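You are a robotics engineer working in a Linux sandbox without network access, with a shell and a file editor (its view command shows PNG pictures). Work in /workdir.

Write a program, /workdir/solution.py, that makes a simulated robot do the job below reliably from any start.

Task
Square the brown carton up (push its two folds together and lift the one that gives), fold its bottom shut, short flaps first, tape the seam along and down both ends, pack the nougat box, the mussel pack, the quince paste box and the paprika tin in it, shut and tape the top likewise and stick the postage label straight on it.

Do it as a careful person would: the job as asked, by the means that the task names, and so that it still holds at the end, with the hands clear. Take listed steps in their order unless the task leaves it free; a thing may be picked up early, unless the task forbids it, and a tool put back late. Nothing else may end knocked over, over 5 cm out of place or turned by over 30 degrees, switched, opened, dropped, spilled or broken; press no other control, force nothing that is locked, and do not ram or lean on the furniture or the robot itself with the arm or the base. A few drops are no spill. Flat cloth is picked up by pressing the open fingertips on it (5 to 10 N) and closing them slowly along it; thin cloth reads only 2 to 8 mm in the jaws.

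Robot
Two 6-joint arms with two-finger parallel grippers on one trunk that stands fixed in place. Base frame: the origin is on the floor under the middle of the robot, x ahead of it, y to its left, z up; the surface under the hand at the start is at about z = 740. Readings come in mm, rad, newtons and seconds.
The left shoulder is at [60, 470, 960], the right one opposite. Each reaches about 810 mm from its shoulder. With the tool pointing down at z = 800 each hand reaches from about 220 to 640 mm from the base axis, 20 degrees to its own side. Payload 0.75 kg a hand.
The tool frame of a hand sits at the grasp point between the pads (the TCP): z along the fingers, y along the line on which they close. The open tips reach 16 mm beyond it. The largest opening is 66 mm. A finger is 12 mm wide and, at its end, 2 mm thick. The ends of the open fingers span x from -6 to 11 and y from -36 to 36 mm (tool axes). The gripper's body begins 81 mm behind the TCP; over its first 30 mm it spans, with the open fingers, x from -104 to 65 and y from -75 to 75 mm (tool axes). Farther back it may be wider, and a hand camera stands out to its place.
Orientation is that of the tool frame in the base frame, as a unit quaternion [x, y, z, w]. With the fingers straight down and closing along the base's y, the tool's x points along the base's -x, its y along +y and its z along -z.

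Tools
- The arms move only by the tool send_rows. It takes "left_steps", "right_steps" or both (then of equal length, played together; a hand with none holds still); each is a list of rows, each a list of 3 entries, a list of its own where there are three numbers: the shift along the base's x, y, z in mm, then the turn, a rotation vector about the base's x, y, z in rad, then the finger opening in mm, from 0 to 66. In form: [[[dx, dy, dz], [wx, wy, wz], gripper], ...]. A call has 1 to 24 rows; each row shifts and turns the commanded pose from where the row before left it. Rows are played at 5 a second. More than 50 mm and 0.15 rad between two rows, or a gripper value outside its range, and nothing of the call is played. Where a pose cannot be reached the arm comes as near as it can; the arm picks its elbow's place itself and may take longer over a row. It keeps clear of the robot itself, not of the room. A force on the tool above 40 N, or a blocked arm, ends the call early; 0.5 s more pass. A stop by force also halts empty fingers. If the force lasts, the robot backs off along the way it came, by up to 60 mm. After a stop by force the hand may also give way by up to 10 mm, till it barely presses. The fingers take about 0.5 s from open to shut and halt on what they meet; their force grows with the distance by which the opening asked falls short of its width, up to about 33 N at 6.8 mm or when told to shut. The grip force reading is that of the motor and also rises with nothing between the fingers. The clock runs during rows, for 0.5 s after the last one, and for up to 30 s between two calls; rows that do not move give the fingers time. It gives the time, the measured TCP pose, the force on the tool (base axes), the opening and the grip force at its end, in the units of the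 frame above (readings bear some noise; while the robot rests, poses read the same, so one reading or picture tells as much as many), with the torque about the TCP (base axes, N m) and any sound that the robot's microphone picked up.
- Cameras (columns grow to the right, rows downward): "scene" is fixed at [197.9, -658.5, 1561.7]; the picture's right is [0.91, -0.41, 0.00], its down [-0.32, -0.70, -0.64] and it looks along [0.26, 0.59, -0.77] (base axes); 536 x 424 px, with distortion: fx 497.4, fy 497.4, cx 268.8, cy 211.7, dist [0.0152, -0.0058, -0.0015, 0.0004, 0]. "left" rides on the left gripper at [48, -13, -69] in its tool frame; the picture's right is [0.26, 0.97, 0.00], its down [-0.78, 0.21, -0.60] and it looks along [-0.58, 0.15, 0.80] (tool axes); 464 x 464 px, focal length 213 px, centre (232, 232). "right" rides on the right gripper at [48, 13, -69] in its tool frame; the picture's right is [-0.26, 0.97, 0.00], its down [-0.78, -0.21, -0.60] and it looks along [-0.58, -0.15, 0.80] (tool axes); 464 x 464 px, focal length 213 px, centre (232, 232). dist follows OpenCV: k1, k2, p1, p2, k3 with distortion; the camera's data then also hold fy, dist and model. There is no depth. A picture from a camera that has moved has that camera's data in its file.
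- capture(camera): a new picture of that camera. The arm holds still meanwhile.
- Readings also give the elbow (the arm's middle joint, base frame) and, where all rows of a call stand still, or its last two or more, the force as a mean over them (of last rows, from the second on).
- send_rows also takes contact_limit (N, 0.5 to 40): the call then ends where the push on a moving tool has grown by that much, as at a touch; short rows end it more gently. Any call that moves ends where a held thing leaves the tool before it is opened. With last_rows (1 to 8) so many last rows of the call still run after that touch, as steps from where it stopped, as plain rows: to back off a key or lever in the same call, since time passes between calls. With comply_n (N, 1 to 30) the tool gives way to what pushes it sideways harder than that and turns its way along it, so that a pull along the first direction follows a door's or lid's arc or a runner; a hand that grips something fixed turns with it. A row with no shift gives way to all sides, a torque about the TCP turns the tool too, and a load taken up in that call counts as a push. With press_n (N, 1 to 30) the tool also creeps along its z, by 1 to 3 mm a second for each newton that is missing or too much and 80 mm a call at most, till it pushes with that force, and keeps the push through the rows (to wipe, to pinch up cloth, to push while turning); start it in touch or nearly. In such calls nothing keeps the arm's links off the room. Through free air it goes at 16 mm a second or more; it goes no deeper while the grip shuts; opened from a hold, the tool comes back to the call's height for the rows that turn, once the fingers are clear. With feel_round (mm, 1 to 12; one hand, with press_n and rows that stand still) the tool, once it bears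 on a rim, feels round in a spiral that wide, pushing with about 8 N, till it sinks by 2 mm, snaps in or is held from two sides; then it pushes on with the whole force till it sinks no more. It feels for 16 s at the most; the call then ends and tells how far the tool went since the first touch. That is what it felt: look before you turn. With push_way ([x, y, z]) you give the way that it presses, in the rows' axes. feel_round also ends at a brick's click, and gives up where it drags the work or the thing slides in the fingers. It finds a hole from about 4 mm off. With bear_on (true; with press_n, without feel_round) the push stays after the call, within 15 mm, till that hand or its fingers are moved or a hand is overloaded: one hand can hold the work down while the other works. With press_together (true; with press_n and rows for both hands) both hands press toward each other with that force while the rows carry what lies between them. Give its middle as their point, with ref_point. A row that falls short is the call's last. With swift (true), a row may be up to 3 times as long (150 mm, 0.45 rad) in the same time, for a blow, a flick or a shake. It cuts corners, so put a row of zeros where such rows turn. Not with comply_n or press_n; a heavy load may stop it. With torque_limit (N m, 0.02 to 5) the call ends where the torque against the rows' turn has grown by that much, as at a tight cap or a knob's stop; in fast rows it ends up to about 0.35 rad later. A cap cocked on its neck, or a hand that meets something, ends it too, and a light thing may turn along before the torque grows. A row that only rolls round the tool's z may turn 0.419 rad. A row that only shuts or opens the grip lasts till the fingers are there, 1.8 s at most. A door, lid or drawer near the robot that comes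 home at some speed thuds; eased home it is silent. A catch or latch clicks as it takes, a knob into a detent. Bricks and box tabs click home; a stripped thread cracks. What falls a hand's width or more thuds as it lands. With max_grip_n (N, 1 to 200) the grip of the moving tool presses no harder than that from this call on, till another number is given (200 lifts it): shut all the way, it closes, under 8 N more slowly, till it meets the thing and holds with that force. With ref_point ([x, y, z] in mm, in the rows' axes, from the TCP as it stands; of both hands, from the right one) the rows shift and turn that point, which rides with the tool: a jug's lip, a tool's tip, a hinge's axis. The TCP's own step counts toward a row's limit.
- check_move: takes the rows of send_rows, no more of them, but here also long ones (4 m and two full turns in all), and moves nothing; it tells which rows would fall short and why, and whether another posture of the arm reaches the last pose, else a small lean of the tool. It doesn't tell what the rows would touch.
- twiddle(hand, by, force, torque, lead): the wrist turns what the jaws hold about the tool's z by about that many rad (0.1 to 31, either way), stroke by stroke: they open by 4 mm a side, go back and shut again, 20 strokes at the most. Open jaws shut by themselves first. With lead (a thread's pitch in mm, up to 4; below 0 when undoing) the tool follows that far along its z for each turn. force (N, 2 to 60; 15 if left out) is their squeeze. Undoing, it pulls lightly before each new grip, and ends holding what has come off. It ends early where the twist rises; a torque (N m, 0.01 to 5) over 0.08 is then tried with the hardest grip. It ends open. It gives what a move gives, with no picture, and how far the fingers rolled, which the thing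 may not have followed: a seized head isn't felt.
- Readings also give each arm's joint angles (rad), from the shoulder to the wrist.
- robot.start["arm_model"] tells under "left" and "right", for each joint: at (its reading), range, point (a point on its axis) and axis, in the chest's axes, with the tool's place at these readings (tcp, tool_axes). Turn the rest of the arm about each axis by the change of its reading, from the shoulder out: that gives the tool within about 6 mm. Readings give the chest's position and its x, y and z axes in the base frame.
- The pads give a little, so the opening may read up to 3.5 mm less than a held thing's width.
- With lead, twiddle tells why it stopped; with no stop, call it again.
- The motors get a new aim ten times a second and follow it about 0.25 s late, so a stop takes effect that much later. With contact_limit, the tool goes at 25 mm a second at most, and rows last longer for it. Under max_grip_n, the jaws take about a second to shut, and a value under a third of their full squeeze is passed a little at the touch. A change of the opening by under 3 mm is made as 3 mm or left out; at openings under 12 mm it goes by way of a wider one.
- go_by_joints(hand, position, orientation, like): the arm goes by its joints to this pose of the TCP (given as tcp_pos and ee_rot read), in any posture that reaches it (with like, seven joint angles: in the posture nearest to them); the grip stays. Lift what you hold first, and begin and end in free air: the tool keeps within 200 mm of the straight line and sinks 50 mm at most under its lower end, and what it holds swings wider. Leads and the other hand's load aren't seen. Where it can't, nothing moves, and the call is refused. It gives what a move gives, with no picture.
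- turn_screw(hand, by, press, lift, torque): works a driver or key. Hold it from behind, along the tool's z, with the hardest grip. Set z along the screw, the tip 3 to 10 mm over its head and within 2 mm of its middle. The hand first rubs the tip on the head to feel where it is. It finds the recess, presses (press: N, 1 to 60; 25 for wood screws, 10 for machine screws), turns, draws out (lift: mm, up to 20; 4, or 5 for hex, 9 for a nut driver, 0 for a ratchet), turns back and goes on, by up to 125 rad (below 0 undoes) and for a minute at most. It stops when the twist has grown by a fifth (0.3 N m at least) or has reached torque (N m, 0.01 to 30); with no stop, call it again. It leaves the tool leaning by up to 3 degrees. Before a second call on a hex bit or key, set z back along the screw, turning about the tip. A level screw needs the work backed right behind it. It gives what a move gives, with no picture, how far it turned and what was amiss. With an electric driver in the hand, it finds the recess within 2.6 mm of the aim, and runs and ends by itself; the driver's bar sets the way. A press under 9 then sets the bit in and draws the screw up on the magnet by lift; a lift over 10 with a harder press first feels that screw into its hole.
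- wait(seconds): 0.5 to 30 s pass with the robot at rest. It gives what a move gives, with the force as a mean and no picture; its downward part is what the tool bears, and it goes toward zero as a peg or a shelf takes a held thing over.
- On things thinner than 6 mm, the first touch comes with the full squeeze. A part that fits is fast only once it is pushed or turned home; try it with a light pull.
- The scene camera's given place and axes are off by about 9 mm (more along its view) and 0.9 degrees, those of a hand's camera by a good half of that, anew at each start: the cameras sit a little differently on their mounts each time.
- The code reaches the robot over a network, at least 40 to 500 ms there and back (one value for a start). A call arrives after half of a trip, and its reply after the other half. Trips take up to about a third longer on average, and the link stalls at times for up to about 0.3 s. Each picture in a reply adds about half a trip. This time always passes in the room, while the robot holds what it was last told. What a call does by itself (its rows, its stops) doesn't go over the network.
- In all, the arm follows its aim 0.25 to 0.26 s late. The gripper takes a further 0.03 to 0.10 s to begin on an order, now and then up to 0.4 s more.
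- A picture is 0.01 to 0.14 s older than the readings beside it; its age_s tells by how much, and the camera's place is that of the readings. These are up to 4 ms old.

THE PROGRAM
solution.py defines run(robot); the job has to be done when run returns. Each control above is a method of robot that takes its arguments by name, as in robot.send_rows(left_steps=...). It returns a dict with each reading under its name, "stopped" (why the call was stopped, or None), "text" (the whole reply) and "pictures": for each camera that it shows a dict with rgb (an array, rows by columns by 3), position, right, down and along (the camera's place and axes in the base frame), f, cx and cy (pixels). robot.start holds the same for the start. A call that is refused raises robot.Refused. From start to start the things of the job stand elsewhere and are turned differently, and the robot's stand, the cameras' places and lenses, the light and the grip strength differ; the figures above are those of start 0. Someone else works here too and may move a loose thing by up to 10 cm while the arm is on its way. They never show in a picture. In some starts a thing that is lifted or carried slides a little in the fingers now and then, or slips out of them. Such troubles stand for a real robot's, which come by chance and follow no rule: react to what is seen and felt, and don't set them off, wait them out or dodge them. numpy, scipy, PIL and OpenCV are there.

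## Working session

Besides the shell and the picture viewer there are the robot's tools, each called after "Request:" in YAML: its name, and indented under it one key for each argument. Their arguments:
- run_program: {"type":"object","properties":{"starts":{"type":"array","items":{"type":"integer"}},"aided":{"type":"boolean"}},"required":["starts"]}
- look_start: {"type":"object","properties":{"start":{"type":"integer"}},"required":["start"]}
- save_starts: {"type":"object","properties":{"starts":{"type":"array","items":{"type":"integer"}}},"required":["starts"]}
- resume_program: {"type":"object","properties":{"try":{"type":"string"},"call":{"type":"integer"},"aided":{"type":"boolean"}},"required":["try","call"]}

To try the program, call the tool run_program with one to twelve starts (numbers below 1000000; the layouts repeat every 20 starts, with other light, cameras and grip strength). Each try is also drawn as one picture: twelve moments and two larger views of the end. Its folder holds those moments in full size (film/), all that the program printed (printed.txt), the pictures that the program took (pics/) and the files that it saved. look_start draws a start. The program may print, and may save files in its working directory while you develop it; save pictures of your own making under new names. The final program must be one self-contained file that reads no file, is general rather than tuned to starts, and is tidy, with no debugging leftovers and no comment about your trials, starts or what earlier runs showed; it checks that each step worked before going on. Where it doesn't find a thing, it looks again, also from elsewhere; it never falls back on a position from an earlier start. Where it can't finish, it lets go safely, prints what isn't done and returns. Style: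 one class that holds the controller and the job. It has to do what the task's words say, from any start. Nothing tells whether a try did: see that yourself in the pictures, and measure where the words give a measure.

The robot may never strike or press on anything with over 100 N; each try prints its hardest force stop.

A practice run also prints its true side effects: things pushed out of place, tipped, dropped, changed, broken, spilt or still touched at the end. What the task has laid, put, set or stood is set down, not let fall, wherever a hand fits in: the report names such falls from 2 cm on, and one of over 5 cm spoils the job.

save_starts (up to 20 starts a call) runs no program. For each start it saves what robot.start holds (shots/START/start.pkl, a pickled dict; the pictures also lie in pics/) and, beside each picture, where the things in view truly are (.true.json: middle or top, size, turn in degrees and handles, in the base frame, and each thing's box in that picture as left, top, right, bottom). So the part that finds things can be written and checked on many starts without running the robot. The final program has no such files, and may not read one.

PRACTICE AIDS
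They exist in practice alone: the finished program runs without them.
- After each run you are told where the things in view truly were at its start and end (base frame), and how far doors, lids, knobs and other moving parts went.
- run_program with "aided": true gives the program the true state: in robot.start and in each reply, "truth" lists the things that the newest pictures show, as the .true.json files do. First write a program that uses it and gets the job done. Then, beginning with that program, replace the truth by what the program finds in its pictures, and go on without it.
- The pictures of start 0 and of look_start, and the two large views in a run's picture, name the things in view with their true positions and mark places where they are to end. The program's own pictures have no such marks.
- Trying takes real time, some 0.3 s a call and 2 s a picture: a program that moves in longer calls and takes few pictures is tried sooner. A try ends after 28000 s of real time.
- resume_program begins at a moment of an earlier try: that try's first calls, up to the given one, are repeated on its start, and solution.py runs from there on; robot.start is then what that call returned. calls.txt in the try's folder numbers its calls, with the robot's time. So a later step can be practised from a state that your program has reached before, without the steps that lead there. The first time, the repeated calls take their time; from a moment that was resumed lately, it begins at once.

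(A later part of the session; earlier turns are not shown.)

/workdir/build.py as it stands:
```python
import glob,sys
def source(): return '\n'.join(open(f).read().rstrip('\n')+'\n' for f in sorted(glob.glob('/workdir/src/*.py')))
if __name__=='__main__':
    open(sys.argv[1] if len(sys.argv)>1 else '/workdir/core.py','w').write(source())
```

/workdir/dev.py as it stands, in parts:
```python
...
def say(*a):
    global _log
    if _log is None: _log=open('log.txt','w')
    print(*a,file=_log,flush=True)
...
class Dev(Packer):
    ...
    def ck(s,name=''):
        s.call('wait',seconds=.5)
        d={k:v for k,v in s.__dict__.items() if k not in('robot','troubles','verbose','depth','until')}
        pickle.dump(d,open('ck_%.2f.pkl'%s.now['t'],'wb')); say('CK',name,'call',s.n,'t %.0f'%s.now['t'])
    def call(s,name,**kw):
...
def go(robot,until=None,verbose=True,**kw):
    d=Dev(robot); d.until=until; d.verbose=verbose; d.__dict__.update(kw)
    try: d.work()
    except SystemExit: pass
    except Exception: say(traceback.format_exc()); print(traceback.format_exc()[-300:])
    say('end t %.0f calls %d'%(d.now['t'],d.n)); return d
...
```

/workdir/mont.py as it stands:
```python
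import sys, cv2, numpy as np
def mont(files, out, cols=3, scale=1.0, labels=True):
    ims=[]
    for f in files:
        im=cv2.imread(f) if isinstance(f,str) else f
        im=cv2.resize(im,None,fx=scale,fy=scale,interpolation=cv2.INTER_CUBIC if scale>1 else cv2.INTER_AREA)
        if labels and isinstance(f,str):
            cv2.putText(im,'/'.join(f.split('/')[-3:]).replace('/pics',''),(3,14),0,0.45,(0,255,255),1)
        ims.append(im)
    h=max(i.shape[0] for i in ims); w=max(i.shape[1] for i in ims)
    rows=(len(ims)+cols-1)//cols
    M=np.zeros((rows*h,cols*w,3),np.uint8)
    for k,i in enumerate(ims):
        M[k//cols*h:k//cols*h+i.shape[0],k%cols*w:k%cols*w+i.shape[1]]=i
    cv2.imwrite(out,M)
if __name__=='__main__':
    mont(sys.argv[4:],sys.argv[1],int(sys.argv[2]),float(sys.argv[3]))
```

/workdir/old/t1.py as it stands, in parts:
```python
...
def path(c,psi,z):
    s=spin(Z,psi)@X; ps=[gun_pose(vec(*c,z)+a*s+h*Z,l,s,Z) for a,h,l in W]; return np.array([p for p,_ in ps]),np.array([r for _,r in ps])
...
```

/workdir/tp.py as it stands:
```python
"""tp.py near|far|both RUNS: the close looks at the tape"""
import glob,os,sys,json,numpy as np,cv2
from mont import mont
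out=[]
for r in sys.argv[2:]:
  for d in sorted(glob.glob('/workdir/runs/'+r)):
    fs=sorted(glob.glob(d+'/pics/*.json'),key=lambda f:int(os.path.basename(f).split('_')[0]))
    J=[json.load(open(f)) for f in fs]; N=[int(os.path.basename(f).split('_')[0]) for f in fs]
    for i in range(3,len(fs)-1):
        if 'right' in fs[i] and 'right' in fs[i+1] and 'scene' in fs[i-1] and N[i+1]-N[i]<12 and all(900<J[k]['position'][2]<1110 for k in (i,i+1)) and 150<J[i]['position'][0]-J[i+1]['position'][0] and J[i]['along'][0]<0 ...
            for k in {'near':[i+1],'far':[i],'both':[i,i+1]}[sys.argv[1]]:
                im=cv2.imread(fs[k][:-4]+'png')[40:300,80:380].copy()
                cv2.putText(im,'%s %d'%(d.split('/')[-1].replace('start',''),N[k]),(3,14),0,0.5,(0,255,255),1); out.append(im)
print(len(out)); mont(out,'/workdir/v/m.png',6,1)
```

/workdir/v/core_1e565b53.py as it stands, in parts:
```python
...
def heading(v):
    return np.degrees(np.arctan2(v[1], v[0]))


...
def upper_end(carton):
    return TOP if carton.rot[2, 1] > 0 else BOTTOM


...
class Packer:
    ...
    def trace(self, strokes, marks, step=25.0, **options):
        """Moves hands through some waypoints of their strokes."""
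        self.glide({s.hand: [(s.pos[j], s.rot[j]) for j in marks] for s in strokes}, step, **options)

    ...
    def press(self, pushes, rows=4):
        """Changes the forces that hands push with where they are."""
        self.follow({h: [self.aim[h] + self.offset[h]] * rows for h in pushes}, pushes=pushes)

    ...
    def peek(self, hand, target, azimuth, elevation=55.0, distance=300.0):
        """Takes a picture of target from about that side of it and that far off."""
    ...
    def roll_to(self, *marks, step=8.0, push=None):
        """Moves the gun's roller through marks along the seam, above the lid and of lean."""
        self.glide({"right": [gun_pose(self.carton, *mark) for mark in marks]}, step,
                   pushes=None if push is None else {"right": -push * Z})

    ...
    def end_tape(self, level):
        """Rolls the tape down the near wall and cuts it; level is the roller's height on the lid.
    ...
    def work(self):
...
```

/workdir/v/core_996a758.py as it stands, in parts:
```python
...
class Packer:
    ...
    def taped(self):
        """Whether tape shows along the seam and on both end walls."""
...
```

Request:
run_program:
  starts: [205,214,202]
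  aided: true

```text
start 205: the program ran to its end; ended at 685 s after 326 calls; force stops 0; side effects: none; picture: runs/123_start205/film.png
truly, at the start (base frame, mm): brown carton middle [358.0, -229.0, 742.0], turned -94.0 degrees; nougat box middle [448.0, 209.0, 759.0], turned 174.0 degrees; brown carton inside top [316.0, -226.0, 816.0], turned -94.0 degrees; mussel pack middle [452.0, 122.0, 762.0], turned 169.0 degrees; quince paste box middle [315.0, 40.0, 766.0], turned 168.0 degrees; paprika tin middle [331.0, 159.0, 781.0], turned 178.0 degrees; postage label middle [437.0, 8.0, 823.0], turned 172.0 degrees; brown carton back top flap middle [433.0, -379.0, 751.0], turned to 0.0 degrees (shut 90.0, open 0.0); brown carton back wall middle [348.0, -374.0, 751.0], turned to 178.0 degrees (shut 90.0, open 0.0); brown carton front top flap middle [443.0, -235.0, 742.0], turned to 0.0 degrees (shut 90.0, open 0.0); brown carton left top flap middle [441.0, -202.0, 748.0], turned to 0.0 degrees (shut 90.0, open 0.0); brown carton left wall middle [360.0, -196.0, 748.0], turned to 2.0 degrees (shut 90.0, open 0.0); label feeder middle [433.0, -17.0, 785.0], turned 172.0 degrees; brown carton back bottom flap middle [263.0, -368.0, 751.0], turned to 0.0 degrees (shut 90.0, open 0.0); brown carton front bottom flap middle [273.0, -223.0, 742.0], turned to 0.0 degrees (shut 90.0, open 0.0); brown carton left bottom flap middle [279.0, -191.0, 748.0], turned to 0.0 degrees (shut 90.0, open 0.0)
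truly, at the end (base frame, mm): brown carton middle [322.0, -252.0, 861.0], turned -26.0 degrees; nougat box middle [448.0, 209.0, 759.0], turned 174.0 degrees; brown carton inside top [355.0, -185.0, 904.0], turned -26.0 degrees; mussel pack middle [452.0, 122.0, 762.0], turned 169.0 degrees; quince paste box middle [315.0, 40.0, 766.0], turned 168.0 degrees; paprika tin middle [331.0, 159.0, 781.0], turned 178.0 degrees; postage label middle [437.0, 8.0, 823.0], turned 172.0 degrees; brown carton left bottom flap middle [294.0, -157.0, 906.0], turned to 90.1 degrees (shut 90.0, open 0.0); brown carton left wall middle [262.0, -139.0, 861.0], turned to 87.8 degrees (shut 90.0, open 0.0); brown carton front bottom flap middle [339.0, -218.0, 909.0], turned to 90.3 degrees (shut 90.0, open 0.0); brown carton back bottom flap middle [376.0, -154.0, 910.0], turned to 90.2 degrees (shut 90.0, open 0.0); brown carton left top flap middle [261.0, -139.0, 780.0], turned to -1.1 degrees (shut 90.0, open 0.0); brown carton back wall middle [393.0, -120.0, 861.0], turned to 92.2 degrees (shut 90.0, open 0.0); brown carton right bottom flap middle [421.0, -216.0, 906.0], turned to 90.0 degrees (shut 90.0, open 0.0); brown carton front top flap middle [323.0, -251.0, 776.0], turned to 1.2 degrees (shut 90.0, open 0.0); brown carton back top flap middle [392.0, -121.0, 776.0], turned to 0.5 degrees (shut 90.0, open 0.0)
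truly, parts that move: brown carton back top flap turns from 90 (shut) to 0 (open) degrees: 0 at the start, 0 to 1.2 on the way, 0.5 at the end; brown carton back wall turns from 90 (shut) to 0 (open) degrees: 178 at the start, 45 to 178 on the way, 92.2 at the end; brown carton front top flap turns from 90 (shut) to 0 (open) degrees: 0 at the start, 0 to 1.8 on the way, 1.2 at the end; brown carton left top flap turns from 90 (shut) to 0 (open) degrees: 0 at the start, -1.2 to 1.5 on the way, -1.1 at the end; brown carton left wall turns from 90 (shut) to 0 (open) degrees: 2 at the start, 2 to 135 on the way, 87.8 at the end; brown carton back bottom flap turns from 90 (shut) to 0 (open) degrees: 0 at the start, -5.8 to 90.2 on the way, 90.2 at the end; brown carton front bottom flap turns from 90 (shut) to 0 (open) degrees: 0 at the start, -0.2 to 90.4 on the way, 90.3 at the end; brown carton left bottom flap turns from 90 (shut) to 0 (open) degrees: 0 at the start, 0 to 151.5 on the way, 90.1 at the end

start 214: the program ran to its end; ended at 594 s after 279 calls; force stops 0; side effects: none; picture: runs/123_start214/film.png
truly, at the start (base frame, mm): brown carton middle [390.0, -66.0, 742.0], turned -104.0 degrees; nougat box middle [501.0, 395.0, 759.0], turned 174.0 degrees; brown carton inside top [349.0, -56.0, 816.0], turned -104.0 degrees; mussel pack middle [504.0, 309.0, 762.0], turned 169.0 degrees; quince paste box middle [366.0, 227.0, 766.0], turned 168.0 degrees; paprika tin middle [383.0, 346.0, 781.0], turned 178.0 degrees; postage label middle [488.0, 195.0, 823.0], turned 172.0 degrees; parcel board middle [449.0, 276.0, 744.0], turned 172.0 degrees; brown carton left bottom flap middle [320.0, -14.0, 748.0], turned to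 0.0 degrees (shut 90.0, open 0.0); brown carton front bottom flap middle [308.0, -45.0, 742.0], turned to 0.0 degrees (shut 90.0, open 0.0); brown carton left wall middle [398.0, -34.0, 748.0], turned to 2.0 degrees (shut 90.0, open 0.0); label feeder middle [484.0, 169.0, 785.0], turned 172.0 degrees; brown carton back bottom flap middle [272.0, -186.0, 751.0], turned to 0.0 degrees (shut 90.0, open 0.0); brown carton back wall middle [355.0, -206.0, 751.0], turned to 178.0 degrees (shut 90.0, open 0.0); brown carton left top flap middle [477.0, -54.0, 748.0], turned to 0.0 degrees (shut 90.0, open 0.0); brown carton front top flap middle [473.0, -87.0, 742.0], turned to 0.0 degrees (shut 90.0, open 0.0)
truly, at the end (base frame, mm): brown carton middle [336.0, -239.0, 861.0], turned -16.0 degrees; nougat box middle [501.0, 395.0, 759.0], turned 174.0 degrees; brown carton inside top [356.0, -168.0, 904.0], turned -16.0 degrees; mussel pack middle [504.0, 309.0, 762.0], turned 169.0 degrees; quince paste box middle [366.0, 227.0, 766.0], turned 168.0 degrees; paprika tin middle [383.0, 346.0, 781.0], turned 178.0 degrees; postage label middle [488.0, 195.0, 823.0], turned 172.0 degrees; brown carton front bottom flap middle [346.0, -204.0, 909.0], turned to 90.3 degrees (shut 90.0, open 0.0); brown carton left bottom flap middle [291.0, -151.0, 905.0], turned to 90.6 degrees (shut 90.0, open 0.0); brown carton back bottom flap middle [372.0, -134.0, 909.0], turned to 90.4 degrees (shut 90.0, open 0.0); brown carton left wall middle [256.0, -139.0, 861.0], turned to 87.4 degrees (shut 90.0, open 0.0); brown carton back wall middle [382.0, -98.0, 861.0], turned to 92.6 degrees (shut 90.0, open 0.0); brown carton right bottom flap middle [427.0, -186.0, 905.0], turned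 to 90.7 degrees (shut 90.0, open 0.0); brown carton right wall middle [462.0, -198.0, 861.0], turned to 87.4 degrees (shut 90.0, open 0.0); brown carton left top flap middle [256.0, -139.0, 780.0], turned to -0.5 degrees (shut 90.0, open 0.0); brown carton front top flap middle [336.0, -239.0, 776.0], turned to 0.8 degrees (shut 90.0, open 0.0)
truly, parts that move: brown carton left bottom flap turns from 90 (shut) to 0 (open) degrees: 0 at the start, 0 to 152.5 on the way, 90.6 at the end; brown carton front bottom flap turns from 90 (shut) to 0 (open) degrees: 0 at the start, 0 to 90.4 on the way, 90.3 at the end; brown carton left wall turns from 90 (shut) to 0 (open) degrees: 2 at the start, 2 to 135 on the way, 87.4 at the end; brown carton back bottom flap turns from 90 (shut) to 0 (open) degrees: 0 at the start, -6.2 to 90.4 on the way, 90.4 at the end; brown carton back wall turns from 90 (shut) to 0 (open) degrees: 178 at the start, 45 to 178 on the way, 92.6 at the end; brown carton left top flap turns from 90 (shut) to 0 (open) degrees: 0 at the start, -0.5 to 0 on the way, -0.5 at the end; brown carton front top flap turns from 90 (shut) to 0 (open) degrees: 0 at the start, 0 to 1.6 on the way, 0.8 at the end; brown carton back top flap turns from 90 (shut) to 0 (open) degrees: 0 at the start, 0 to 1.5 on the way, 0.8 at the end
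seal: the tape does not reach down both ends

start 202: the program ran to its end; ended at 589 s after 282 calls; force stops 0; side effects: none; picture: runs/123_start202/film.png
truly, at the start (base frame, mm): brown carton middle [450.0, -105.0, 742.0], turned -74.0 degrees; nougat box middle [337.0, 97.0, 759.0], turned -7.0 degrees; brown carton inside top [410.0, -117.0, 816.0], turned -74.0 degrees; mussel pack middle [335.0, 184.0, 762.0], turned -12.0 degrees; quince paste box middle [474.0, 263.0, 766.0], turned -13.0 degrees; paprika tin middle [456.0, 145.0, 781.0], turned -3.0 degrees; postage label middle [353.0, 297.0, 823.0], turned -9.0 degrees; label feeder middle [357.0, 323.0, 785.0], turned -9.0 degrees; brown carton left bottom flap middle [363.0, -96.0, 748.0], turned to 0.0 degrees (shut 90.0, open 0.0); brown carton front bottom flap middle [369.0, -128.0, 742.0], turned to 0.0 degrees (shut 90.0, open 0.0); parcel board middle [391.0, 215.0, 744.0], turned -9.0 degrees; brown carton left wall middle [441.0, -74.0, 748.0], turned to 2.0 degrees (shut 90.0, open 0.0); brown carton back bottom flap middle [409.0, -268.0, 751.0], turned to 0.0 degrees (shut 90.0, open 0.0); brown carton left top flap middle [519.0, -51.0, 748.0], turned to 0.0 degrees (shut 90.0, open 0.0); brown carton back wall middle [490.0, -244.0, 751.0], turned to 178.0 degrees (shut 90.0, open 0.0); brown carton front top flap middle [532.0, -81.0, 742.0], turned to 0.0 degrees (shut 90.0, open 0.0)
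truly, at the end (base frame, mm): brown carton middle [346.0, -235.0, 861.0], turned -19.0 degrees; nougat box middle [337.0, 97.0, 759.0], turned -7.0 degrees; brown carton inside top [370.0, -165.0, 904.0], turned -19.0 degrees; mussel pack middle [335.0, 184.0, 762.0], turned -12.0 degrees; quince paste box middle [474.0, 263.0, 766.0], turned -13.0 degrees; paprika tin middle [456.0, 145.0, 781.0], turned -3.0 degrees; postage label middle [353.0, 297.0, 823.0], turned -9.0 degrees; brown carton left bottom flap middle [307.0, -144.0, 906.0], turned to 90.0 degrees (shut 90.0, open 0.0); brown carton left wall middle [272.0, -130.0, 861.0], turned to 87.4 degrees (shut 90.0, open 0.0); brown carton front bottom flap middle [358.0, -200.0, 909.0], turned to 90.3 degrees (shut 90.0, open 0.0); brown carton back bottom flap middle [389.0, -132.0, 910.0], turned to 90.1 degrees (shut 90.0, open 0.0); brown carton left top flap middle [272.0, -130.0, 780.0], turned to 0.0 degrees (shut 90.0, open 0.0); brown carton back wall middle [401.0, -97.0, 861.0], turned to 92.6 degrees (shut 90.0, open 0.0); brown carton right bottom flap middle [440.0, -187.0, 906.0], turned to 90.0 degrees (shut 90.0, open 0.0); brown carton front top flap middle [346.0, -234.0, 776.0], turned to 1.5 degrees (shut 90.0, open 0.0); brown carton back top flap middle [401.0, -97.0, 776.0], turned to -0.1 degrees (shut 90.0, open 0.0)
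truly, parts that move: brown carton left bottom flap turns from 90 (shut) to 0 (open) degrees: 0 at the start, 0 to 151.5 on the way, 90 at the end; brown carton front bottom flap turns from 90 (shut) to 0 (open) degrees: 0 at the start, -0.1 to 90.4 on the way, 90.3 at the end; brown carton left wall turns from 90 (shut) to 0 (open) degrees: 2 at the start, 2 to 135 on the way, 87.4 at the end; brown carton back bottom flap turns from 90 (shut) to 0 (open) degrees: 0 at the start, -1.5 to 90.3 on the way, 90.1 at the end; brown carton left top flap turns from 90 (shut) to 0 (open) degrees: 0 at the start, 0 to 0 on the way, 0 at the end; brown carton back wall turns from 90 (shut) to 0 (open) degrees: 178 at the start, 45 to 178 on the way, 92.6 at the end; brown carton front top flap turns from 90 (shut) to 0 (open) degrees: 0 at the start, -0.3 to 1.7 on the way, 1.5 at the end; brown carton back top flap turns from 90 (shut) to 0 (open) degrees: 0 at the start, -0.1 to 2.3 on the way, -0.1 at the end
```

```bash
cd /workdir; for s in 205 214 202; do echo == $s; grep -E "roll |tape cover|CK seal|fit .*r[a-z]*s,|  true  " runs/123_start$s/log.txt | sed -n '/CK seal/,$p' | grep -v "^   \[.*fit" | sed -e 's/ *true  *c.*err/ err/' | cut -c1-130; done; python3 tp.py near '123_*'
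```

```text
== 205
CK seal  call 242 t 521
 err 1 -1 0 -0.7
 err -0 1 0 -0.7
 err -1 1 0 -0.3
    [274] roll 139 -49 0    enc 137 -6 -62 gap 21.9 | true 132 11 -60 lean -1 tilt 94 G 20 
    [278] roll 89 -41 0     enc 106 -5 -46 gap 23.2 | true 121 11 -47 lean 8 tilt 95 G 20 R
    [279] roll 89 16 2      enc 97 -5 11 gap 23.4 RR
    [280] roll 87 24 4      enc 83 -3 15 gap 22.0 
    [281] roll 82 24 6      enc 79 -4 16 gap 21.9 
    [282] roll 81 9 8       enc 78 -1 12 gap 21.9 R
    [284] roll 30 9 15      enc 35 -2 12 gap 21.9 | true 32 10 12 lean 17 tilt 93 G 20 R
    [289] roll -91 9 58     enc -93 -5 -2 gap 23.0 | true -84 5 11 lean 63 tilt 91 G 20 RR
    [291] roll -114 9 61    enc -118 -3 1 gap 22.0 | true -127 5 -10 lean 58 tilt 91 G 18 SR
    [293] roll -127 22 61   enc -129 -5 12 gap 22.0 | true -138 3 4 lean 58 tilt 91 G 20 
    [295] roll -127 9 61    enc -130 -5 -1 gap 22.0 | true -138 3 -9 lean 58 tilt 91 G 20 
    [297] roll -101 9 61    enc -108 -3 -4 gap 23.0 | true -122 -1 -18 lean 55 tilt 92 G 20 
    [299] roll -96 9 61     enc -104 -2 -4 gap 23.4 | true -122 -1 -22 lean 53 tilt 92 G 20 R
    [301] roll -94 -1 61    enc -102 -2 -14 gap 23.8 | true -121 -3 -33 lean 52 tilt 92 G 20 
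    [302] roll -144 -30 40  enc -148 -5 -41 gap 23.8 
 err -0 2 0 -1.2
   tape cover [1.   1.   0.72 1.  ]
== 214
CK seal  call 192 t 435
 err -2 -1 0 -0.3
 err -1 0 0 -0.7
 err -1 -0 0 -0.5
    [225] roll 139 -49 0    enc 135 -6 -63 gap 21.8 | true 133 7 -66 lean -1 tilt 93 G 21 
    [228] roll 89 -41 0     enc 101 -6 -46 gap 23.3 | true 123 4 -52 lean 8 tilt 94 G 21 
    [229] roll 89 16 2      enc 95 -7 10 gap 23.3 R
    [230] roll 87 24 4      enc 84 -2 19 gap 22.1 
    [231] roll 82 24 6      enc 78 -2 19 gap 21.8 
    [232] roll 81 9 8       enc 76 1 16 gap 21.8 R
    [234] roll 30 9 15      enc 33 -2 16 gap 21.8 | true 35 7 12 lean 16 tilt 93 G 21 R
    [239] roll -91 9 58     enc -94 -5 -4 gap 23.5 | true -78 5 11 lean 63 tilt 89 G 21 RRR
    [241] roll -118 9 61    enc -122 -4 -3 gap 23.1 | true -107 6 10 lean 65 tilt 90 G 21 
    [243] roll -127 22 61   enc -130 -6 8 gap 22.3 | true -133 3 -0 lean 56 tilt 90 G 21 
    [245] roll -127 19 61   enc -131 -6 7 gap 22.3 | true -132 3 -2 lean 57 tilt 90 G 21 
    [247] roll -101 19 61   enc -113 0 7 gap 22.9 | true -121 1 -8 lean 53 tilt 91 G 20 SR
    [249] roll -99 9 61     enc -109 -3 -5 gap 23.5 | true -123 -5 -25 lean 51 tilt 92 G 21 R
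    [250] roll -144 -30 40  enc -149 -6 -42 gap 23.7 
 err -2 -1 0 -1.7
   tape cover [1.  1.  0.5 1. ]
 err -1 -1 0 -1.7
CK seal  call 279 t 594
== 202
CK seal  call 202 t 434
 err -1 -2 0 -0.4
 err -0 -2 0 -0.9
 err -0 -2 0 -0.9
    [233] roll 139 -49 0    enc 136 -7 -61 gap 21.6 | true 135 7 -66 lean -1 tilt 93 G 33 
    [236] roll 89 -41 0     enc 105 -7 -47 gap 22.5 | true 122 6 -53 lean 7 tilt 94 G 33 
    [237] roll 89 16 2      enc 99 -6 10 gap 22.5 RR
    [238] roll 87 24 4      enc 87 -3 20 gap 21.9 
    [239] roll 82 24 6      enc 81 -2 20 gap 21.6 
    [240] roll 81 9 8       enc 80 0 17 gap 21.6 R
    [242] roll 30 9 15      enc 34 -1 16 gap 21.6 | true 38 10 13 lean 17 tilt 94 G 33 R
    [247] roll -91 9 58     enc -90 -4 3 gap 22.5 | true -76 12 12 lean 62 tilt 90 G 32 RRRR
    [249] roll -114 9 61    enc -114 -4 2 gap 22.5 | true -101 11 11 lean 65 tilt 91 G 34 
    [251] roll -127 22 61   enc -130 -5 10 gap 21.6 | true -125 7 7 lean 59 tilt 91 G 33 
    [253] roll -127 13 61   enc -130 -5 1 gap 21.6 | true -127 8 -4 lean 59 tilt 91 G 33 
    [255] roll -101 13 61   enc -117 2 3 gap 22.2 | true -121 8 -8 lean 55 tilt 92 G 33 R
    [257] roll -99 3 61     enc -112 -1 -12 gap 22.8 | true -122 -0 -27 lean 52 tilt 92 G 32 R
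    [258] roll -144 -30 40  enc -147 -6 -41 gap 22.5 RS
 err -3 -1 0 0.1
   tape cover [1.   1.   0.97 1.  ]
3
```

View /workdir/v/m.png

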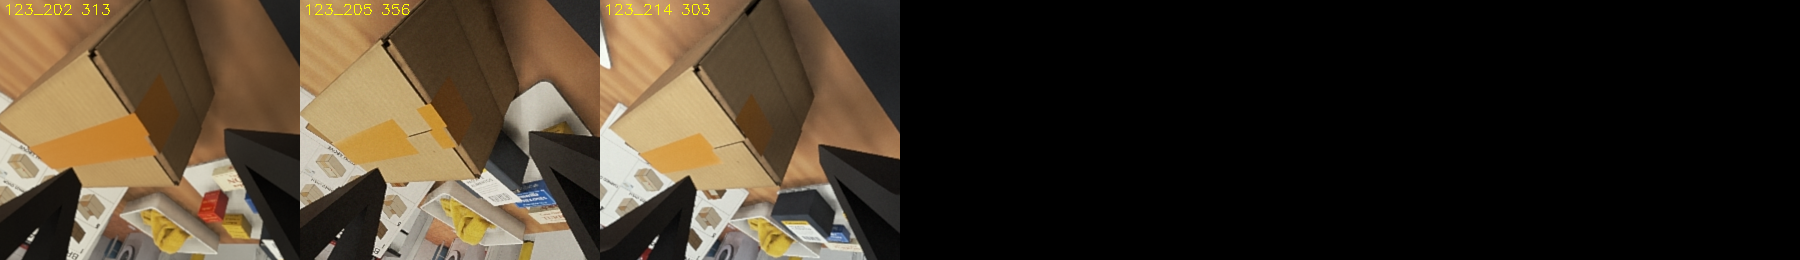

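```bash
cd /workdir; cat > solution.py <<'EOF'
exec(open('/workdir/dev.py').read())
def run_tape(self, holding):
    self.roll_to((30, 9, 15), step=12)
    level = self.tip("right")[2]
    self.taped.add(upper_end(self.carton))
    self.press({"left": np.zeros(3)}, 2)
    self.trace([holding], [15, 16, 17], 12)
    self.press({"left": -ANCHOR * Z}, 3)
    self.holding,self.level=holding,level
    self.ck('mid')
    self.roll_to((-10, 9, 28), (-40, 9, 42),step=12,push=5)
    for m,p in (((-60,9,48.5),5),((-75,9,53),5),((-91,9,58),5),((-100,9,59),4.3),((-109,9,60),3.7),((-118,9,61),3)):
        self.roll_to(m,step=12 if p==5 else 5,push=p); self.call('capture',camera='left'); self.call('capture',camera='right')
    self.end_tape(level)
    raise SystemExit
Dev.run_tape=run_tape
def run(robot): go(robot,probing=True)
EOF
```

```text
(no output)
```

Request:
resume_program:
  try: "123_start214"
  call: 192
  aided: true

```text
start 214: the program ran to its end; ended at 567 s after 81 calls; force stops 0; side effects: carton back bottom is still touched; pc gun is still touched; picture: runs/124_start214/film.png
truly, at the start (base frame, mm): brown carton middle [390.0, -66.0, 742.0], turned -104.0 degrees; nougat box middle [501.0, 395.0, 759.0], turned 174.0 degrees; brown carton inside top [349.0, -56.0, 816.0], turned -104.0 degrees; mussel pack middle [504.0, 309.0, 762.0], turned 169.0 degrees; quince paste box middle [366.0, 227.0, 766.0], turned 168.0 degrees; paprika tin middle [383.0, 346.0, 781.0], turned 178.0 degrees; postage label middle [488.0, 195.0, 823.0], turned 172.0 degrees; parcel board middle [449.0, 276.0, 744.0], turned 172.0 degrees; brown carton left bottom flap middle [320.0, -14.0, 748.0], turned to 0.0 degrees (shut 90.0, open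 0.0); brown carton front bottom flap middle [308.0, -45.0, 742.0], turned to 0.0 degrees (shut 90.0, open 0.0); brown carton left wall middle [398.0, -34.0, 748.0], turned to 2.0 degrees (shut 90.0, open 0.0); label feeder middle [484.0, 169.0, 785.0], turned 172.0 degrees; brown carton back bottom flap middle [272.0, -186.0, 751.0], turned to 0.0 degrees (shut 90.0, open 0.0); brown carton back wall middle [355.0, -206.0, 751.0], turned to 178.0 degrees (shut 90.0, open 0.0); brown carton left top flap middle [477.0, -54.0, 748.0], turned to 0.0 degrees (shut 90.0, open 0.0); brown carton front top flap middle [473.0, -87.0, 742.0], turned to 0.0 degrees (shut 90.0, open 0.0)
truly, at the end (base frame, mm): brown carton middle [336.0, -240.0, 861.0], turned -15.0 degrees; nougat box middle [501.0, 395.0, 759.0], turned 174.0 degrees; brown carton inside top [356.0, -168.0, 904.0], turned -15.0 degrees; mussel pack middle [504.0, 309.0, 762.0], turned 169.0 degrees; quince paste box middle [366.0, 227.0, 766.0], turned 168.0 degrees; paprika tin middle [383.0, 346.0, 781.0], turned 178.0 degrees; postage label middle [488.0, 195.0, 823.0], turned 172.0 degrees; brown carton back bottom flap middle [372.0, -134.0, 909.0], turned to 90.2 degrees (shut 90.0, open 0.0); brown carton left bottom flap middle [291.0, -152.0, 906.0], turned to 90.0 degrees (shut 90.0, open 0.0); brown carton back wall middle [382.0, -99.0, 861.0], turned to 92.6 degrees (shut 90.0, open 0.0); red tape gun middle [158.0, -113.0, 1115.0], turned -15.0 degrees; brown carton left wall middle [256.0, -141.0, 861.0], turned to 87.4 degrees (shut 90.0, open 0.0); brown carton front bottom flap middle [346.0, -204.0, 909.0], turned to 90.3 degrees (shut 90.0, open 0.0); brown carton right bottom flap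 middle [427.0, -186.0, 906.0], turned to 90.0 degrees (shut 90.0, open 0.0); brown carton back top flap middle [382.0, -99.0, 776.0], turned to 0.4 degrees (shut 90.0, open 0.0); brown carton left top flap middle [256.0, -141.0, 780.0], turned to -0.5 degrees (shut 90.0, open 0.0)
truly, parts that move: brown carton left bottom flap turns from 90 (shut) to 0 (open) degrees: 0 at the start, 0 to 152.5 on the way, 90 at the end; brown carton front bottom flap turns from 90 (shut) to 0 (open) degrees: 0 at the start, 0 to 90.4 on the way, 90.3 at the end; brown carton left wall turns from 90 (shut) to 0 (open) degrees: 2 at the start, 2 to 135 on the way, 87.4 at the end; brown carton back bottom flap turns from 90 (shut) to 0 (open) degrees: 0 at the start, -6.2 to 90.3 on the way, 90.2 at the end; brown carton back wall turns from 90 (shut) to 0 (open) degrees: 178 at the start, 45 to 178 on the way, 92.6 at the end; brown carton left top flap turns from 90 (shut) to 0 (open) degrees: 0 at the start, -0.5 to 0 on the way, -0.5 at the end; brown carton front top flap turns from 90 (shut) to 0 (open) degrees: 0 at the start, -1.1 to 2 on the way, 1.1 at the end; brown carton back top flap turns from 90 (shut) to 0 (open) degrees: 0 at the start, 0 to 2.6 on the way, 0.4 at the end
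```

```bash
cd /workdir; grep -E "roll |CK" runs/124_start214/log.txt | cut -c1-130; python3 - <<'EOF'
import glob,os
from mont import mont
n=lambda f:int(os.path.basename(f).split('_')[0])
L=sorted(glob.glob('/workdir/runs/124_start214/pics/*left.png'),key=n)[-6:]
R=sorted(glob.glob('/workdir/runs/124_start214/pics/*right.png'),key=n)[-6:]
S=sorted(glob.glob('/workdir/runs/124_start214/pics/*scene.png'),key=n)[-1:]
mont(L+R[-1:]+S,'/workdir/v/m.png',4,1)
EOF
```

```text
CK seal  call 193 t 452
    [227] roll 139 -49 0    enc 134 -6 -62 gap 21.8 | true 132 10 -63 lean -2 tilt 94 G 21 
    [230] roll 89 -41 0     enc 103 -7 -46 gap 23.1 | true 122 9 -50 lean 8 tilt 94 G 20 R
    [231] roll 89 16 2      enc 96 -6 9 gap 23.3 RR
    [232] roll 87 24 4      enc 84 -3 18 gap 21.8 
    [233] roll 82 24 6      enc 77 -3 18 gap 21.8 
    [234] roll 81 9 8       enc 77 -0 15 gap 21.8 R
    [236] roll 30 9 15      enc 32 -2 14 gap 21.8 | true 34 10 12 lean 16 tilt 94 G 22 R
CK mid call 240 t 532
    [241] roll -40 9 42     enc -39 -6 1 gap 23.3 RR
    [242] roll -60 9 48     enc -63 -5 -1 gap 23.3 R
    [245] roll -75 9 53     enc -79 -5 -2 gap 23.3 R
    [249] roll -91 9 58     enc -94 -4 -3 gap 23.3 | true -79 9 11 lean 63 tilt 90 G 21 
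    [253] roll -100 9 59    enc -103 -5 -4 gap 23.3 | true -88 8 12 lean 64 tilt 90 G 21 
    [257] roll -109 9 60    enc -112 -4 -3 gap 23.1 | true -97 9 12 lean 65 tilt 91 G 21 
    [261] roll -118 9 61    enc -124 -2 -2 gap 22.7 | true -130 4 -16 lean 55 tilt 91 G 20 R
    [265] roll -127 22 61   enc -131 -5 8 gap 22.3 | true -135 5 -1 lean 56 tilt 90 G 22 
    [267] roll -127 18 61   enc -133 -5 5 gap 22.3 | true -136 6 -4 lean 56 tilt 90 G 21 
    [269] roll -101 18 61   enc -112 -0 5 gap 22.9 | true -121 4 -8 lean 54 tilt 91 G 21 R
    [271] roll -99 8 61     enc -109 -3 -7 gap 23.3 | true -121 -4 -24 lean 52 tilt 91 G 21 
    [272] roll -144 -30 40  enc -148 -6 -42 gap 23.3 
```

View /workdir/v/m.png

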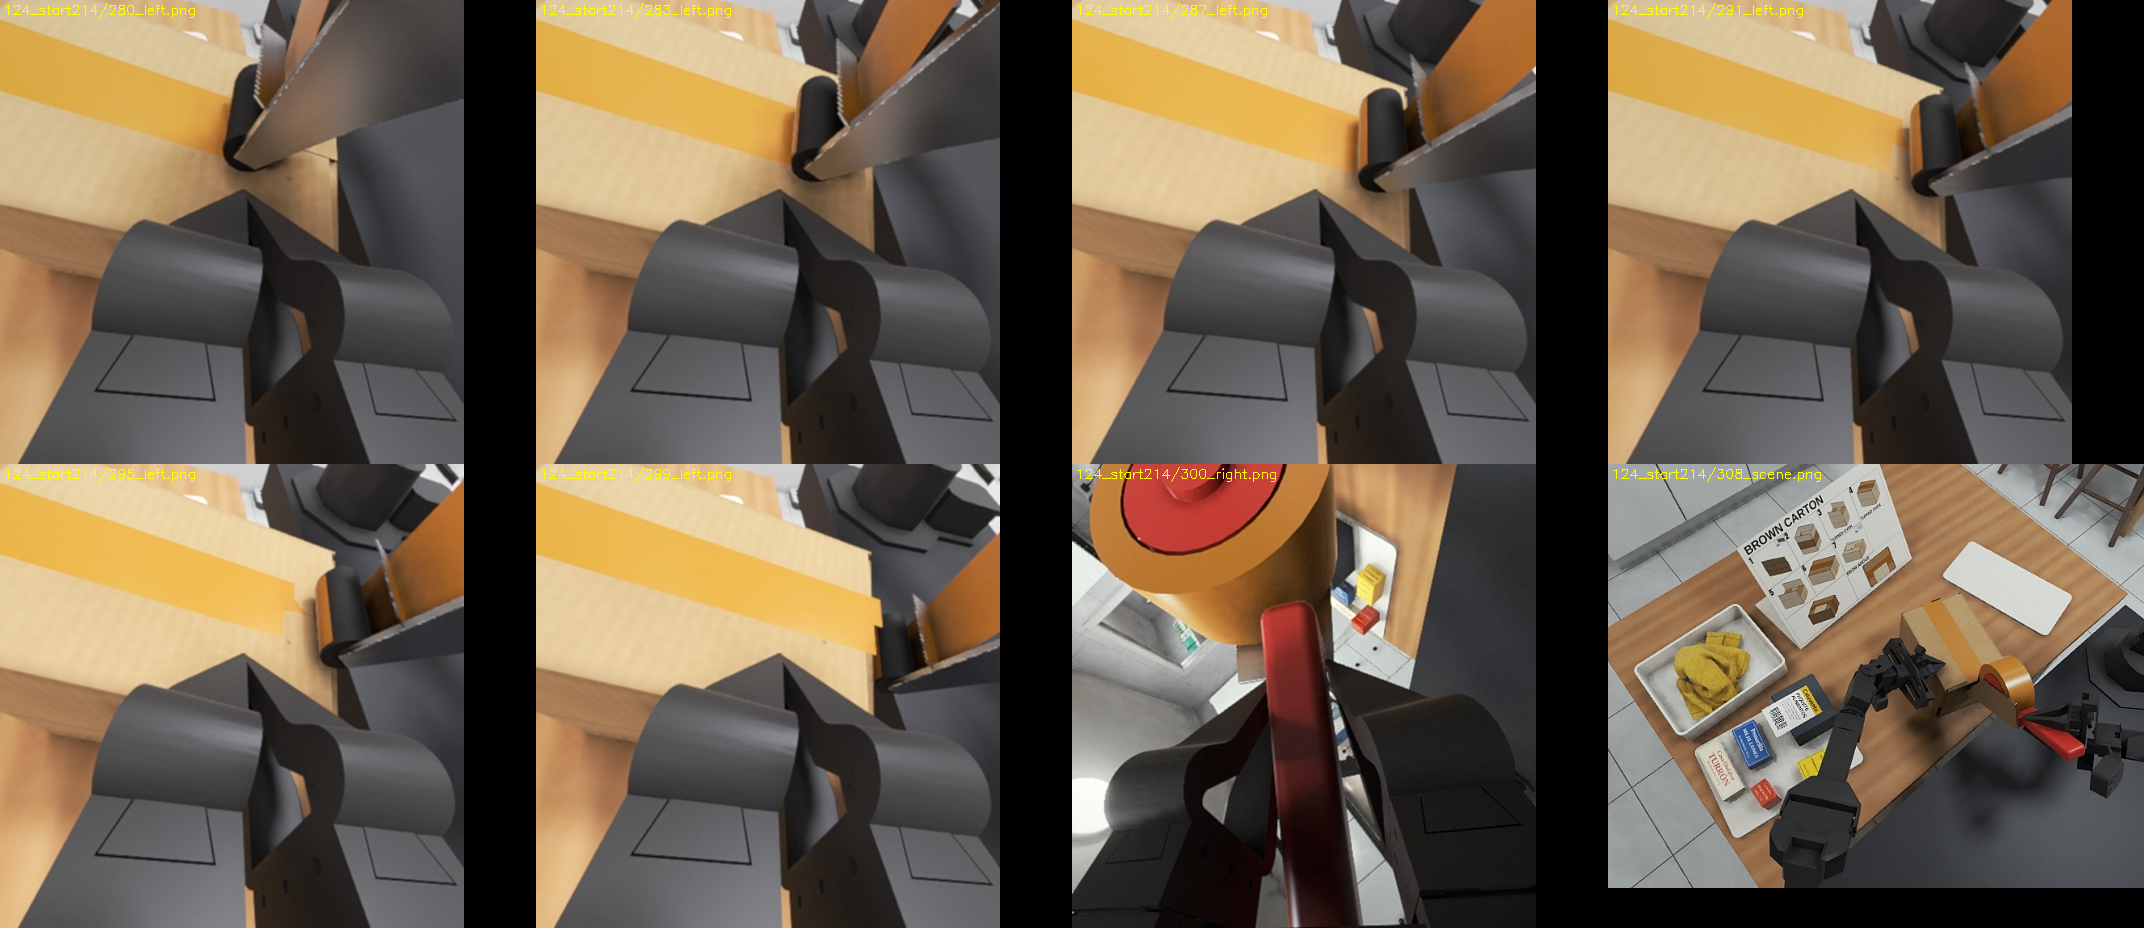

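```bash
cd /workdir; cat > solution.py <<'EOF'
exec(open('/workdir/dev.py').read())
def rest(self):
    level=self.level
    self.roll_to((-10, 9, 28), (-40, 9, 42), (18 - HALF_LONG, 9, 58), step=12, push=5)
    lag = 0.8 * np.clip(level - self.tip("right")[2], 0, 20)
    self.roll_to((10 - HALF_LONG - lag, 9, 60), step=4, push=6); self.call('capture',camera='left')
    self.roll_to((-4 - HALF_LONG - lag, 9, 61), step=4, push=6); self.call('capture',camera='left')
    self.end_tape(level)
    self.press({"left": np.zeros(3)}, 2)
    self.trace([self.holding], [18])
    top,ahead,left=lid(self.carton)
    self.peek("left", top - HALF_LONG * ahead, heading(-ahead + 0.7 * left), 40, 200)
    raise SystemExit
def run_tape(self, holding):
    self.roll_to((30, 9, 15), step=12)
    level = self.tip("right")[2]
    self.taped.add(upper_end(self.carton))
    self.press({"left": np.zeros(3)}, 2)
    self.trace([holding], [15, 16, 17], 12)
    self.press({"left": -ANCHOR * Z}, 3)
    self.holding,self.level=holding,level
    self.ck('mid')
    rest(self)
Dev.run_tape=run_tape
def run(robot):
    d=Dev(robot); d.probing=True
    try:
        rest(d) if hasattr(d,'holding') else d.work()
    except SystemExit: pass
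    except Exception: say(traceback.format_exc())
EOF
cat > lp.sh <<'EOF'
#!/bin/bash
# lp.sh RUN...: roll lines after mid, and the last three left pictures
for r in "$@"; do echo == $r; grep -E "roll |CK|Error|STOP" runs/$r*/log.txt | tail -${N:-11} | cut -c1-110; done
python3 - "$@" <<'PY'
import glob,os,sys
from mont import mont
n=lambda f:int(os.path.basename(f).split('_')[0])
mont([f for r in sys.argv[1:] for f in sorted(glob.glob('/workdir/runs/%s*/pics/*left.png'%r),key=n)[-3:]],'/workdir/v/m.png',3 if len(sys.argv)<3 else 6,0.7)
PY
EOF
chmod +x lp.sh
```

```text
(no output)
```

Request:
resume_program:
  try: "124_start214"
  call: 240
  aided: true

```text
start 214: the program ran to its end; ended at 532 s after 0 calls; force stops 0; side effects: carton back bottom is still touched; pc gun is still touched; picture: runs/125_start214/film.png
truly, at the start (base frame, mm): brown carton middle [390.0, -66.0, 742.0], turned -104.0 degrees; nougat box middle [501.0, 395.0, 759.0], turned 174.0 degrees; brown carton inside top [349.0, -56.0, 816.0], turned -104.0 degrees; mussel pack middle [504.0, 309.0, 762.0], turned 169.0 degrees; quince paste box middle [366.0, 227.0, 766.0], turned 168.0 degrees; paprika tin middle [383.0, 346.0, 781.0], turned 178.0 degrees; postage label middle [488.0, 195.0, 823.0], turned 172.0 degrees; parcel board middle [449.0, 276.0, 744.0], turned 172.0 degrees; brown carton left bottom flap middle [320.0, -14.0, 748.0], turned to 0.0 degrees (shut 90.0, open 0.0); brown carton front bottom flap middle [308.0, -45.0, 742.0], turned to 0.0 degrees (shut 90.0, open 0.0); brown carton left wall middle [398.0, -34.0, 748.0], turned to 2.0 degrees (shut 90.0, open 0.0); label feeder middle [484.0, 169.0, 785.0], turned 172.0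 degrees; brown carton back bottom flap middle [272.0, -186.0, 751.0], turned to 0.0 degrees (shut 90.0, open 0.0); brown carton back wall middle [355.0, -206.0, 751.0], turned to 178.0 degrees (shut 90.0, open 0.0); brown carton left top flap middle [477.0, -54.0, 748.0], turned to 0.0 degrees (shut 90.0, open 0.0); brown carton front top flap middle [473.0, -87.0, 742.0], turned to 0.0 degrees (shut 90.0, open 0.0)
truly, at the end (base frame, mm): brown carton middle [337.0, -238.0, 861.0], turned -15.0 degrees; nougat box middle [501.0, 395.0, 759.0], turned 174.0 degrees; brown carton inside top [357.0, -167.0, 904.0], turned -15.0 degrees; mussel pack middle [504.0, 309.0, 762.0], turned 169.0 degrees; quince paste box middle [366.0, 227.0, 766.0], turned 168.0 degrees; paprika tin middle [383.0, 346.0, 781.0], turned 178.0 degrees; postage label middle [488.0, 195.0, 823.0], turned 172.0 degrees; brown carton back bottom flap middle [373.0, -133.0, 909.0], turned to 90.4 degrees (shut 90.0, open 0.0); brown carton left bottom flap middle [292.0, -151.0, 905.0], turned to 90.6 degrees (shut 90.0, open 0.0); brown carton back wall middle [382.0, -97.0, 861.0], turned to 92.6 degrees (shut 90.0, open 0.0); red tape gun middle [402.0, -173.0, 1074.0], turned 10.0 degrees; brown carton left wall middle [257.0, -139.0, 861.0], turned to 87.4 degrees (shut 90.0, open 0.0); brown carton front bottom flap middle [345.0, -210.0, 932.0], turned to 53.3 degrees (shut 90.0, open 0.0); brown carton right bottom flap middle [427.0, -185.0, 905.0], turned to 90.7 degrees (shut 90.0, open 0.0); brown carton back top flap middle [382.0, -98.0, 776.0], turned to 1.7 degrees (shut 90.0, open 0.0); brown carton left top flap middle [256.0, -139.0, 780.0], turned to -0.5 degrees (shut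 90.0, open 0.0)
truly, parts that move: brown carton left bottom flap turns from 90 (shut) to 0 (open) degrees: 0 at the start, 0 to 90.9 on the way, 90.6 at the end; brown carton front bottom flap turns from 90 (shut) to 0 (open) degrees: 0 at the start, 0 to 90.4 on the way, 53.3 at the end; brown carton left wall turns from 90 (shut) to 0 (open) degrees: 2 at the start, 2 to 87.4 on the way, 87.4 at the end; brown carton back bottom flap turns from 90 (shut) to 0 (open) degrees: 0 at the start, -1.4 to 90.4 on the way, 90.4 at the end; brown carton back wall turns from 90 (shut) to 0 (open) degrees: 178 at the start, 92.6 to 178 on the way, 92.6 at the end; brown carton left top flap turns from 90 (shut) to 0 (open) degrees: 0 at the start, -0.5 to 0 on the way, -0.5 at the end; brown carton front top flap turns from 90 (shut) to 0 (open) degrees: 0 at the start, -1.1 to 1.4 on the way, 1.1 at the end; brown carton right bottom flap turns from 90 (shut) to 0 (open) degrees: 87.5 at the start, 87.5 to 90.7 on the way, 90.7 at the end
NO CHECKPOINT
```

Request:
resume_program:
  try: "123_start205"
  call: 242
  aided: true

```text
start 205: the program ran to its end; ended at 653 s after 69 calls; force stops 0; side effects: pc gun is still touched; picture: runs/126_start205/film.png
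truly, at the start (base frame, mm): brown carton middle [358.0, -229.0, 742.0], turned -94.0 degrees; nougat box middle [448.0, 209.0, 759.0], turned 174.0 degrees; brown carton inside top [316.0, -226.0, 816.0], turned -94.0 degrees; mussel pack middle [452.0, 122.0, 762.0], turned 169.0 degrees; quince paste box middle [315.0, 40.0, 766.0], turned 168.0 degrees; paprika tin middle [331.0, 159.0, 781.0], turned 178.0 degrees; postage label middle [437.0, 8.0, 823.0], turned 172.0 degrees; brown carton back top flap middle [433.0, -379.0, 751.0], turned to 0.0 degrees (shut 90.0, open 0.0); brown carton back wall middle [348.0, -374.0, 751.0], turned to 178.0 degrees (shut 90.0, open 0.0); brown carton front top flap middle [443.0, -235.0, 742.0], turned to 0.0 degrees (shut 90.0, open 0.0); brown carton left top flap middle [441.0, -202.0, 748.0], turned to 0.0 degrees (shut 90.0, open 0.0); brown carton left wall middle [360.0, -196.0, 748.0], turned to 2.0 degrees (shut 90.0, open 0.0); label feeder middle [433.0, -17.0, 785.0], turned 172.0 degrees; brown carton back bottom flap middle [263.0, -368.0, 751.0], turned to 0.0 degrees (shut 90.0, open 0.0); brown carton front bottom flap middle [273.0, -223.0, 742.0], turned to 0.0 degrees (shut 90.0, open 0.0); brown carton left bottom flap middle [279.0, -191.0, 748.0], turned to 0.0 degrees (shut 90.0, open 0.0)
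truly, at the end (base frame, mm): brown carton middle [323.0, -251.0, 861.0], turned -26.0 degrees; nougat box middle [448.0, 209.0, 759.0], turned 174.0 degrees; brown carton inside top [355.0, -185.0, 904.0], turned -26.0 degrees; mussel pack middle [452.0, 122.0, 762.0], turned 169.0 degrees; quince paste box middle [315.0, 40.0, 766.0], turned 168.0 degrees; paprika tin middle [331.0, 159.0, 781.0], turned 178.0 degrees; postage label middle [437.0, 8.0, 823.0], turned 172.0 degrees; red tape gun middle [254.0, -535.0, 1011.0], turned 175.0 degrees; brown carton left bottom flap middle [294.0, -156.0, 905.0], turned to 90.8 degrees (shut 90.0, open 0.0); brown carton left wall middle [262.0, -139.0, 861.0], turned to 87.9 degrees (shut 90.0, open 0.0); brown carton back bottom flap middle [376.0, -153.0, 909.0], turned to 90.3 degrees (shut 90.0, open 0.0); brown carton front bottom flap middle [339.0, -218.0, 909.0], turned to 90.3 degrees (shut 90.0, open 0.0); brown carton back wall middle [393.0, -120.0, 861.0], turned to 92.1 degrees (shut 90.0, open 0.0); brown carton left top flap middle [261.0, -138.0, 780.0], turned to -1.1 degrees (shut 90.0, open 0.0); brown carton right bottom flap middle [421.0, -215.0, 906.0], turned to 90.3 degrees (shut 90.0, open 0.0); brown carton back top flap middle [392.0, -120.0, 776.0], turned to 0.7 degrees (shut 90.0, open 0.0)
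truly, parts that move: brown carton back top flap turns from 90 (shut) to 0 (open) degrees: 0 at the start, 0 to 1.2 on the way, 0.7 at the end; brown carton back wall turns from 90 (shut) to 0 (open) degrees: 178 at the start, 45 to 178 on the way, 92.1 at the end; brown carton front top flap turns from 90 (shut) to 0 (open) degrees: 0 at the start, 0 to 2.4 on the way, 1 at the end; brown carton left top flap turns from 90 (shut) to 0 (open) degrees: 0 at the start, -1.2 to 1.5 on the way, -1.1 at the end; brown carton left wall turns from 90 (shut) to 0 (open) degrees: 2 at the start, 2 to 135 on the way, 87.9 at the end; brown carton back bottom flap turns from 90 (shut) to 0 (open) degrees: 0 at the start, -5.8 to 90.3 on the way, 90.3 at the end; brown carton front bottom flap turns from 90 (shut) to 0 (open) degrees: 0 at the start, -0.2 to 90.4 on the way, 90.3 at the end; brown carton left bottom flap turns from 90 (shut) to 0 (open) degrees: 0 at the start, 0 to 151.5 on the way, 90.8 at the end
```

Request:
resume_program:
  try: "123_start202"
  call: 202
  aided: true

```text
start 202: the program ran to its end; ended at 563 s after 68 calls; force stops 0; side effects: pc gun is still touched; picture: runs/127_start202/film.png
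truly, at the start (base frame, mm): brown carton middle [450.0, -105.0, 742.0], turned -74.0 degrees; nougat box middle [337.0, 97.0, 759.0], turned -7.0 degrees; brown carton inside top [410.0, -117.0, 816.0], turned -74.0 degrees; mussel pack middle [335.0, 184.0, 762.0], turned -12.0 degrees; quince paste box middle [474.0, 263.0, 766.0], turned -13.0 degrees; paprika tin middle [456.0, 145.0, 781.0], turned -3.0 degrees; postage label middle [353.0, 297.0, 823.0], turned -9.0 degrees; label feeder middle [357.0, 323.0, 785.0], turned -9.0 degrees; brown carton left bottom flap middle [363.0, -96.0, 748.0], turned to 0.0 degrees (shut 90.0, open 0.0); brown carton front bottom flap middle [369.0, -128.0, 742.0], turned to 0.0 degrees (shut 90.0, open 0.0); parcel board middle [391.0, 215.0, 744.0], turned -9.0 degrees; brown carton left wall middle [441.0, -74.0, 748.0], turned to 2.0 degrees (shut 90.0, open 0.0); brown carton back bottom flap middle [409.0, -268.0, 751.0], turned to 0.0 degrees (shut 90.0, open 0.0); brown carton left top flap middle [519.0, -51.0, 748.0], turned to 0.0 degrees (shut 90.0, open 0.0); brown carton back wall middle [490.0, -244.0, 751.0], turned to 178.0 degrees (shut 90.0, open 0.0); brown carton front top flap middle [532.0, -81.0, 742.0], turned to 0.0 degrees (shut 90.0, open 0.0)
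truly, at the end (base frame, mm): brown carton middle [346.0, -235.0, 861.0], turned -19.0 degrees; nougat box middle [337.0, 97.0, 759.0], turned -7.0 degrees; brown carton inside top [370.0, -164.0, 904.0], turned -19.0 degrees; mussel pack middle [335.0, 184.0, 762.0], turned -12.0 degrees; quince paste box middle [474.0, 263.0, 766.0], turned -13.0 degrees; paprika tin middle [456.0, 145.0, 781.0], turned -3.0 degrees; postage label middle [353.0, 297.0, 823.0], turned -9.0 degrees; red tape gun middle [251.0, -529.0, 1009.0], turned 173.0 degrees; brown carton left bottom flap middle [307.0, -144.0, 906.0], turned to 90.0 degrees (shut 90.0, open 0.0); brown carton left wall middle [273.0, -130.0, 861.0], turned to 87.3 degrees (shut 90.0, open 0.0); brown carton back bottom flap middle [389.0, -131.0, 910.0], turned to 90.1 degrees (shut 90.0, open 0.0); brown carton front bottom flap middle [358.0, -200.0, 909.0], turned to 90.3 degrees (shut 90.0, open 0.0); brown carton back wall middle [401.0, -96.0, 861.0], turned to 92.7 degrees (shut 90.0, open 0.0); brown carton left top flap middle [273.0, -130.0, 780.0], turned to 0.0 degrees (shut 90.0, open 0.0); brown carton right bottom flap middle [440.0, -187.0, 906.0], turned to 90.0 degrees (shut 90.0, open 0.0); brown carton back top flap middle [401.0, -97.0, 776.0], turned to 0.3 degrees (shut 90.0, open 0.0)
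truly, parts that move: brown carton left bottom flap turns from 90 (shut) to 0 (open) degrees: 0 at the start, 0 to 151.5 on the way, 90 at the end; brown carton front bottom flap turns from 90 (shut) to 0 (open) degrees: 0 at the start, -0.1 to 90.4 on the way, 90.3 at the end; brown carton left wall turns from 90 (shut) to 0 (open) degrees: 2 at the start, 2 to 135 on the way, 87.3 at the end; brown carton back bottom flap turns from 90 (shut) to 0 (open) degrees: 0 at the start, -1.5 to 90.3 on the way, 90.1 at the end; brown carton left top flap turns from 90 (shut) to 0 (open) degrees: 0 at the start, 0 to 0 on the way, 0 at the end; brown carton back wall turns from 90 (shut) to 0 (open) degrees: 178 at the start, 45 to 178 on the way, 92.7 at the end; brown carton front top flap turns from 90 (shut) to 0 (open) degrees: 0 at the start, -0.3 to 2.5 on the way, 0.6 at the end; brown carton back top flap turns from 90 (shut) to 0 (open) degrees: 0 at the start, 0 to 2.3 on the way, 0.3 at the end
```

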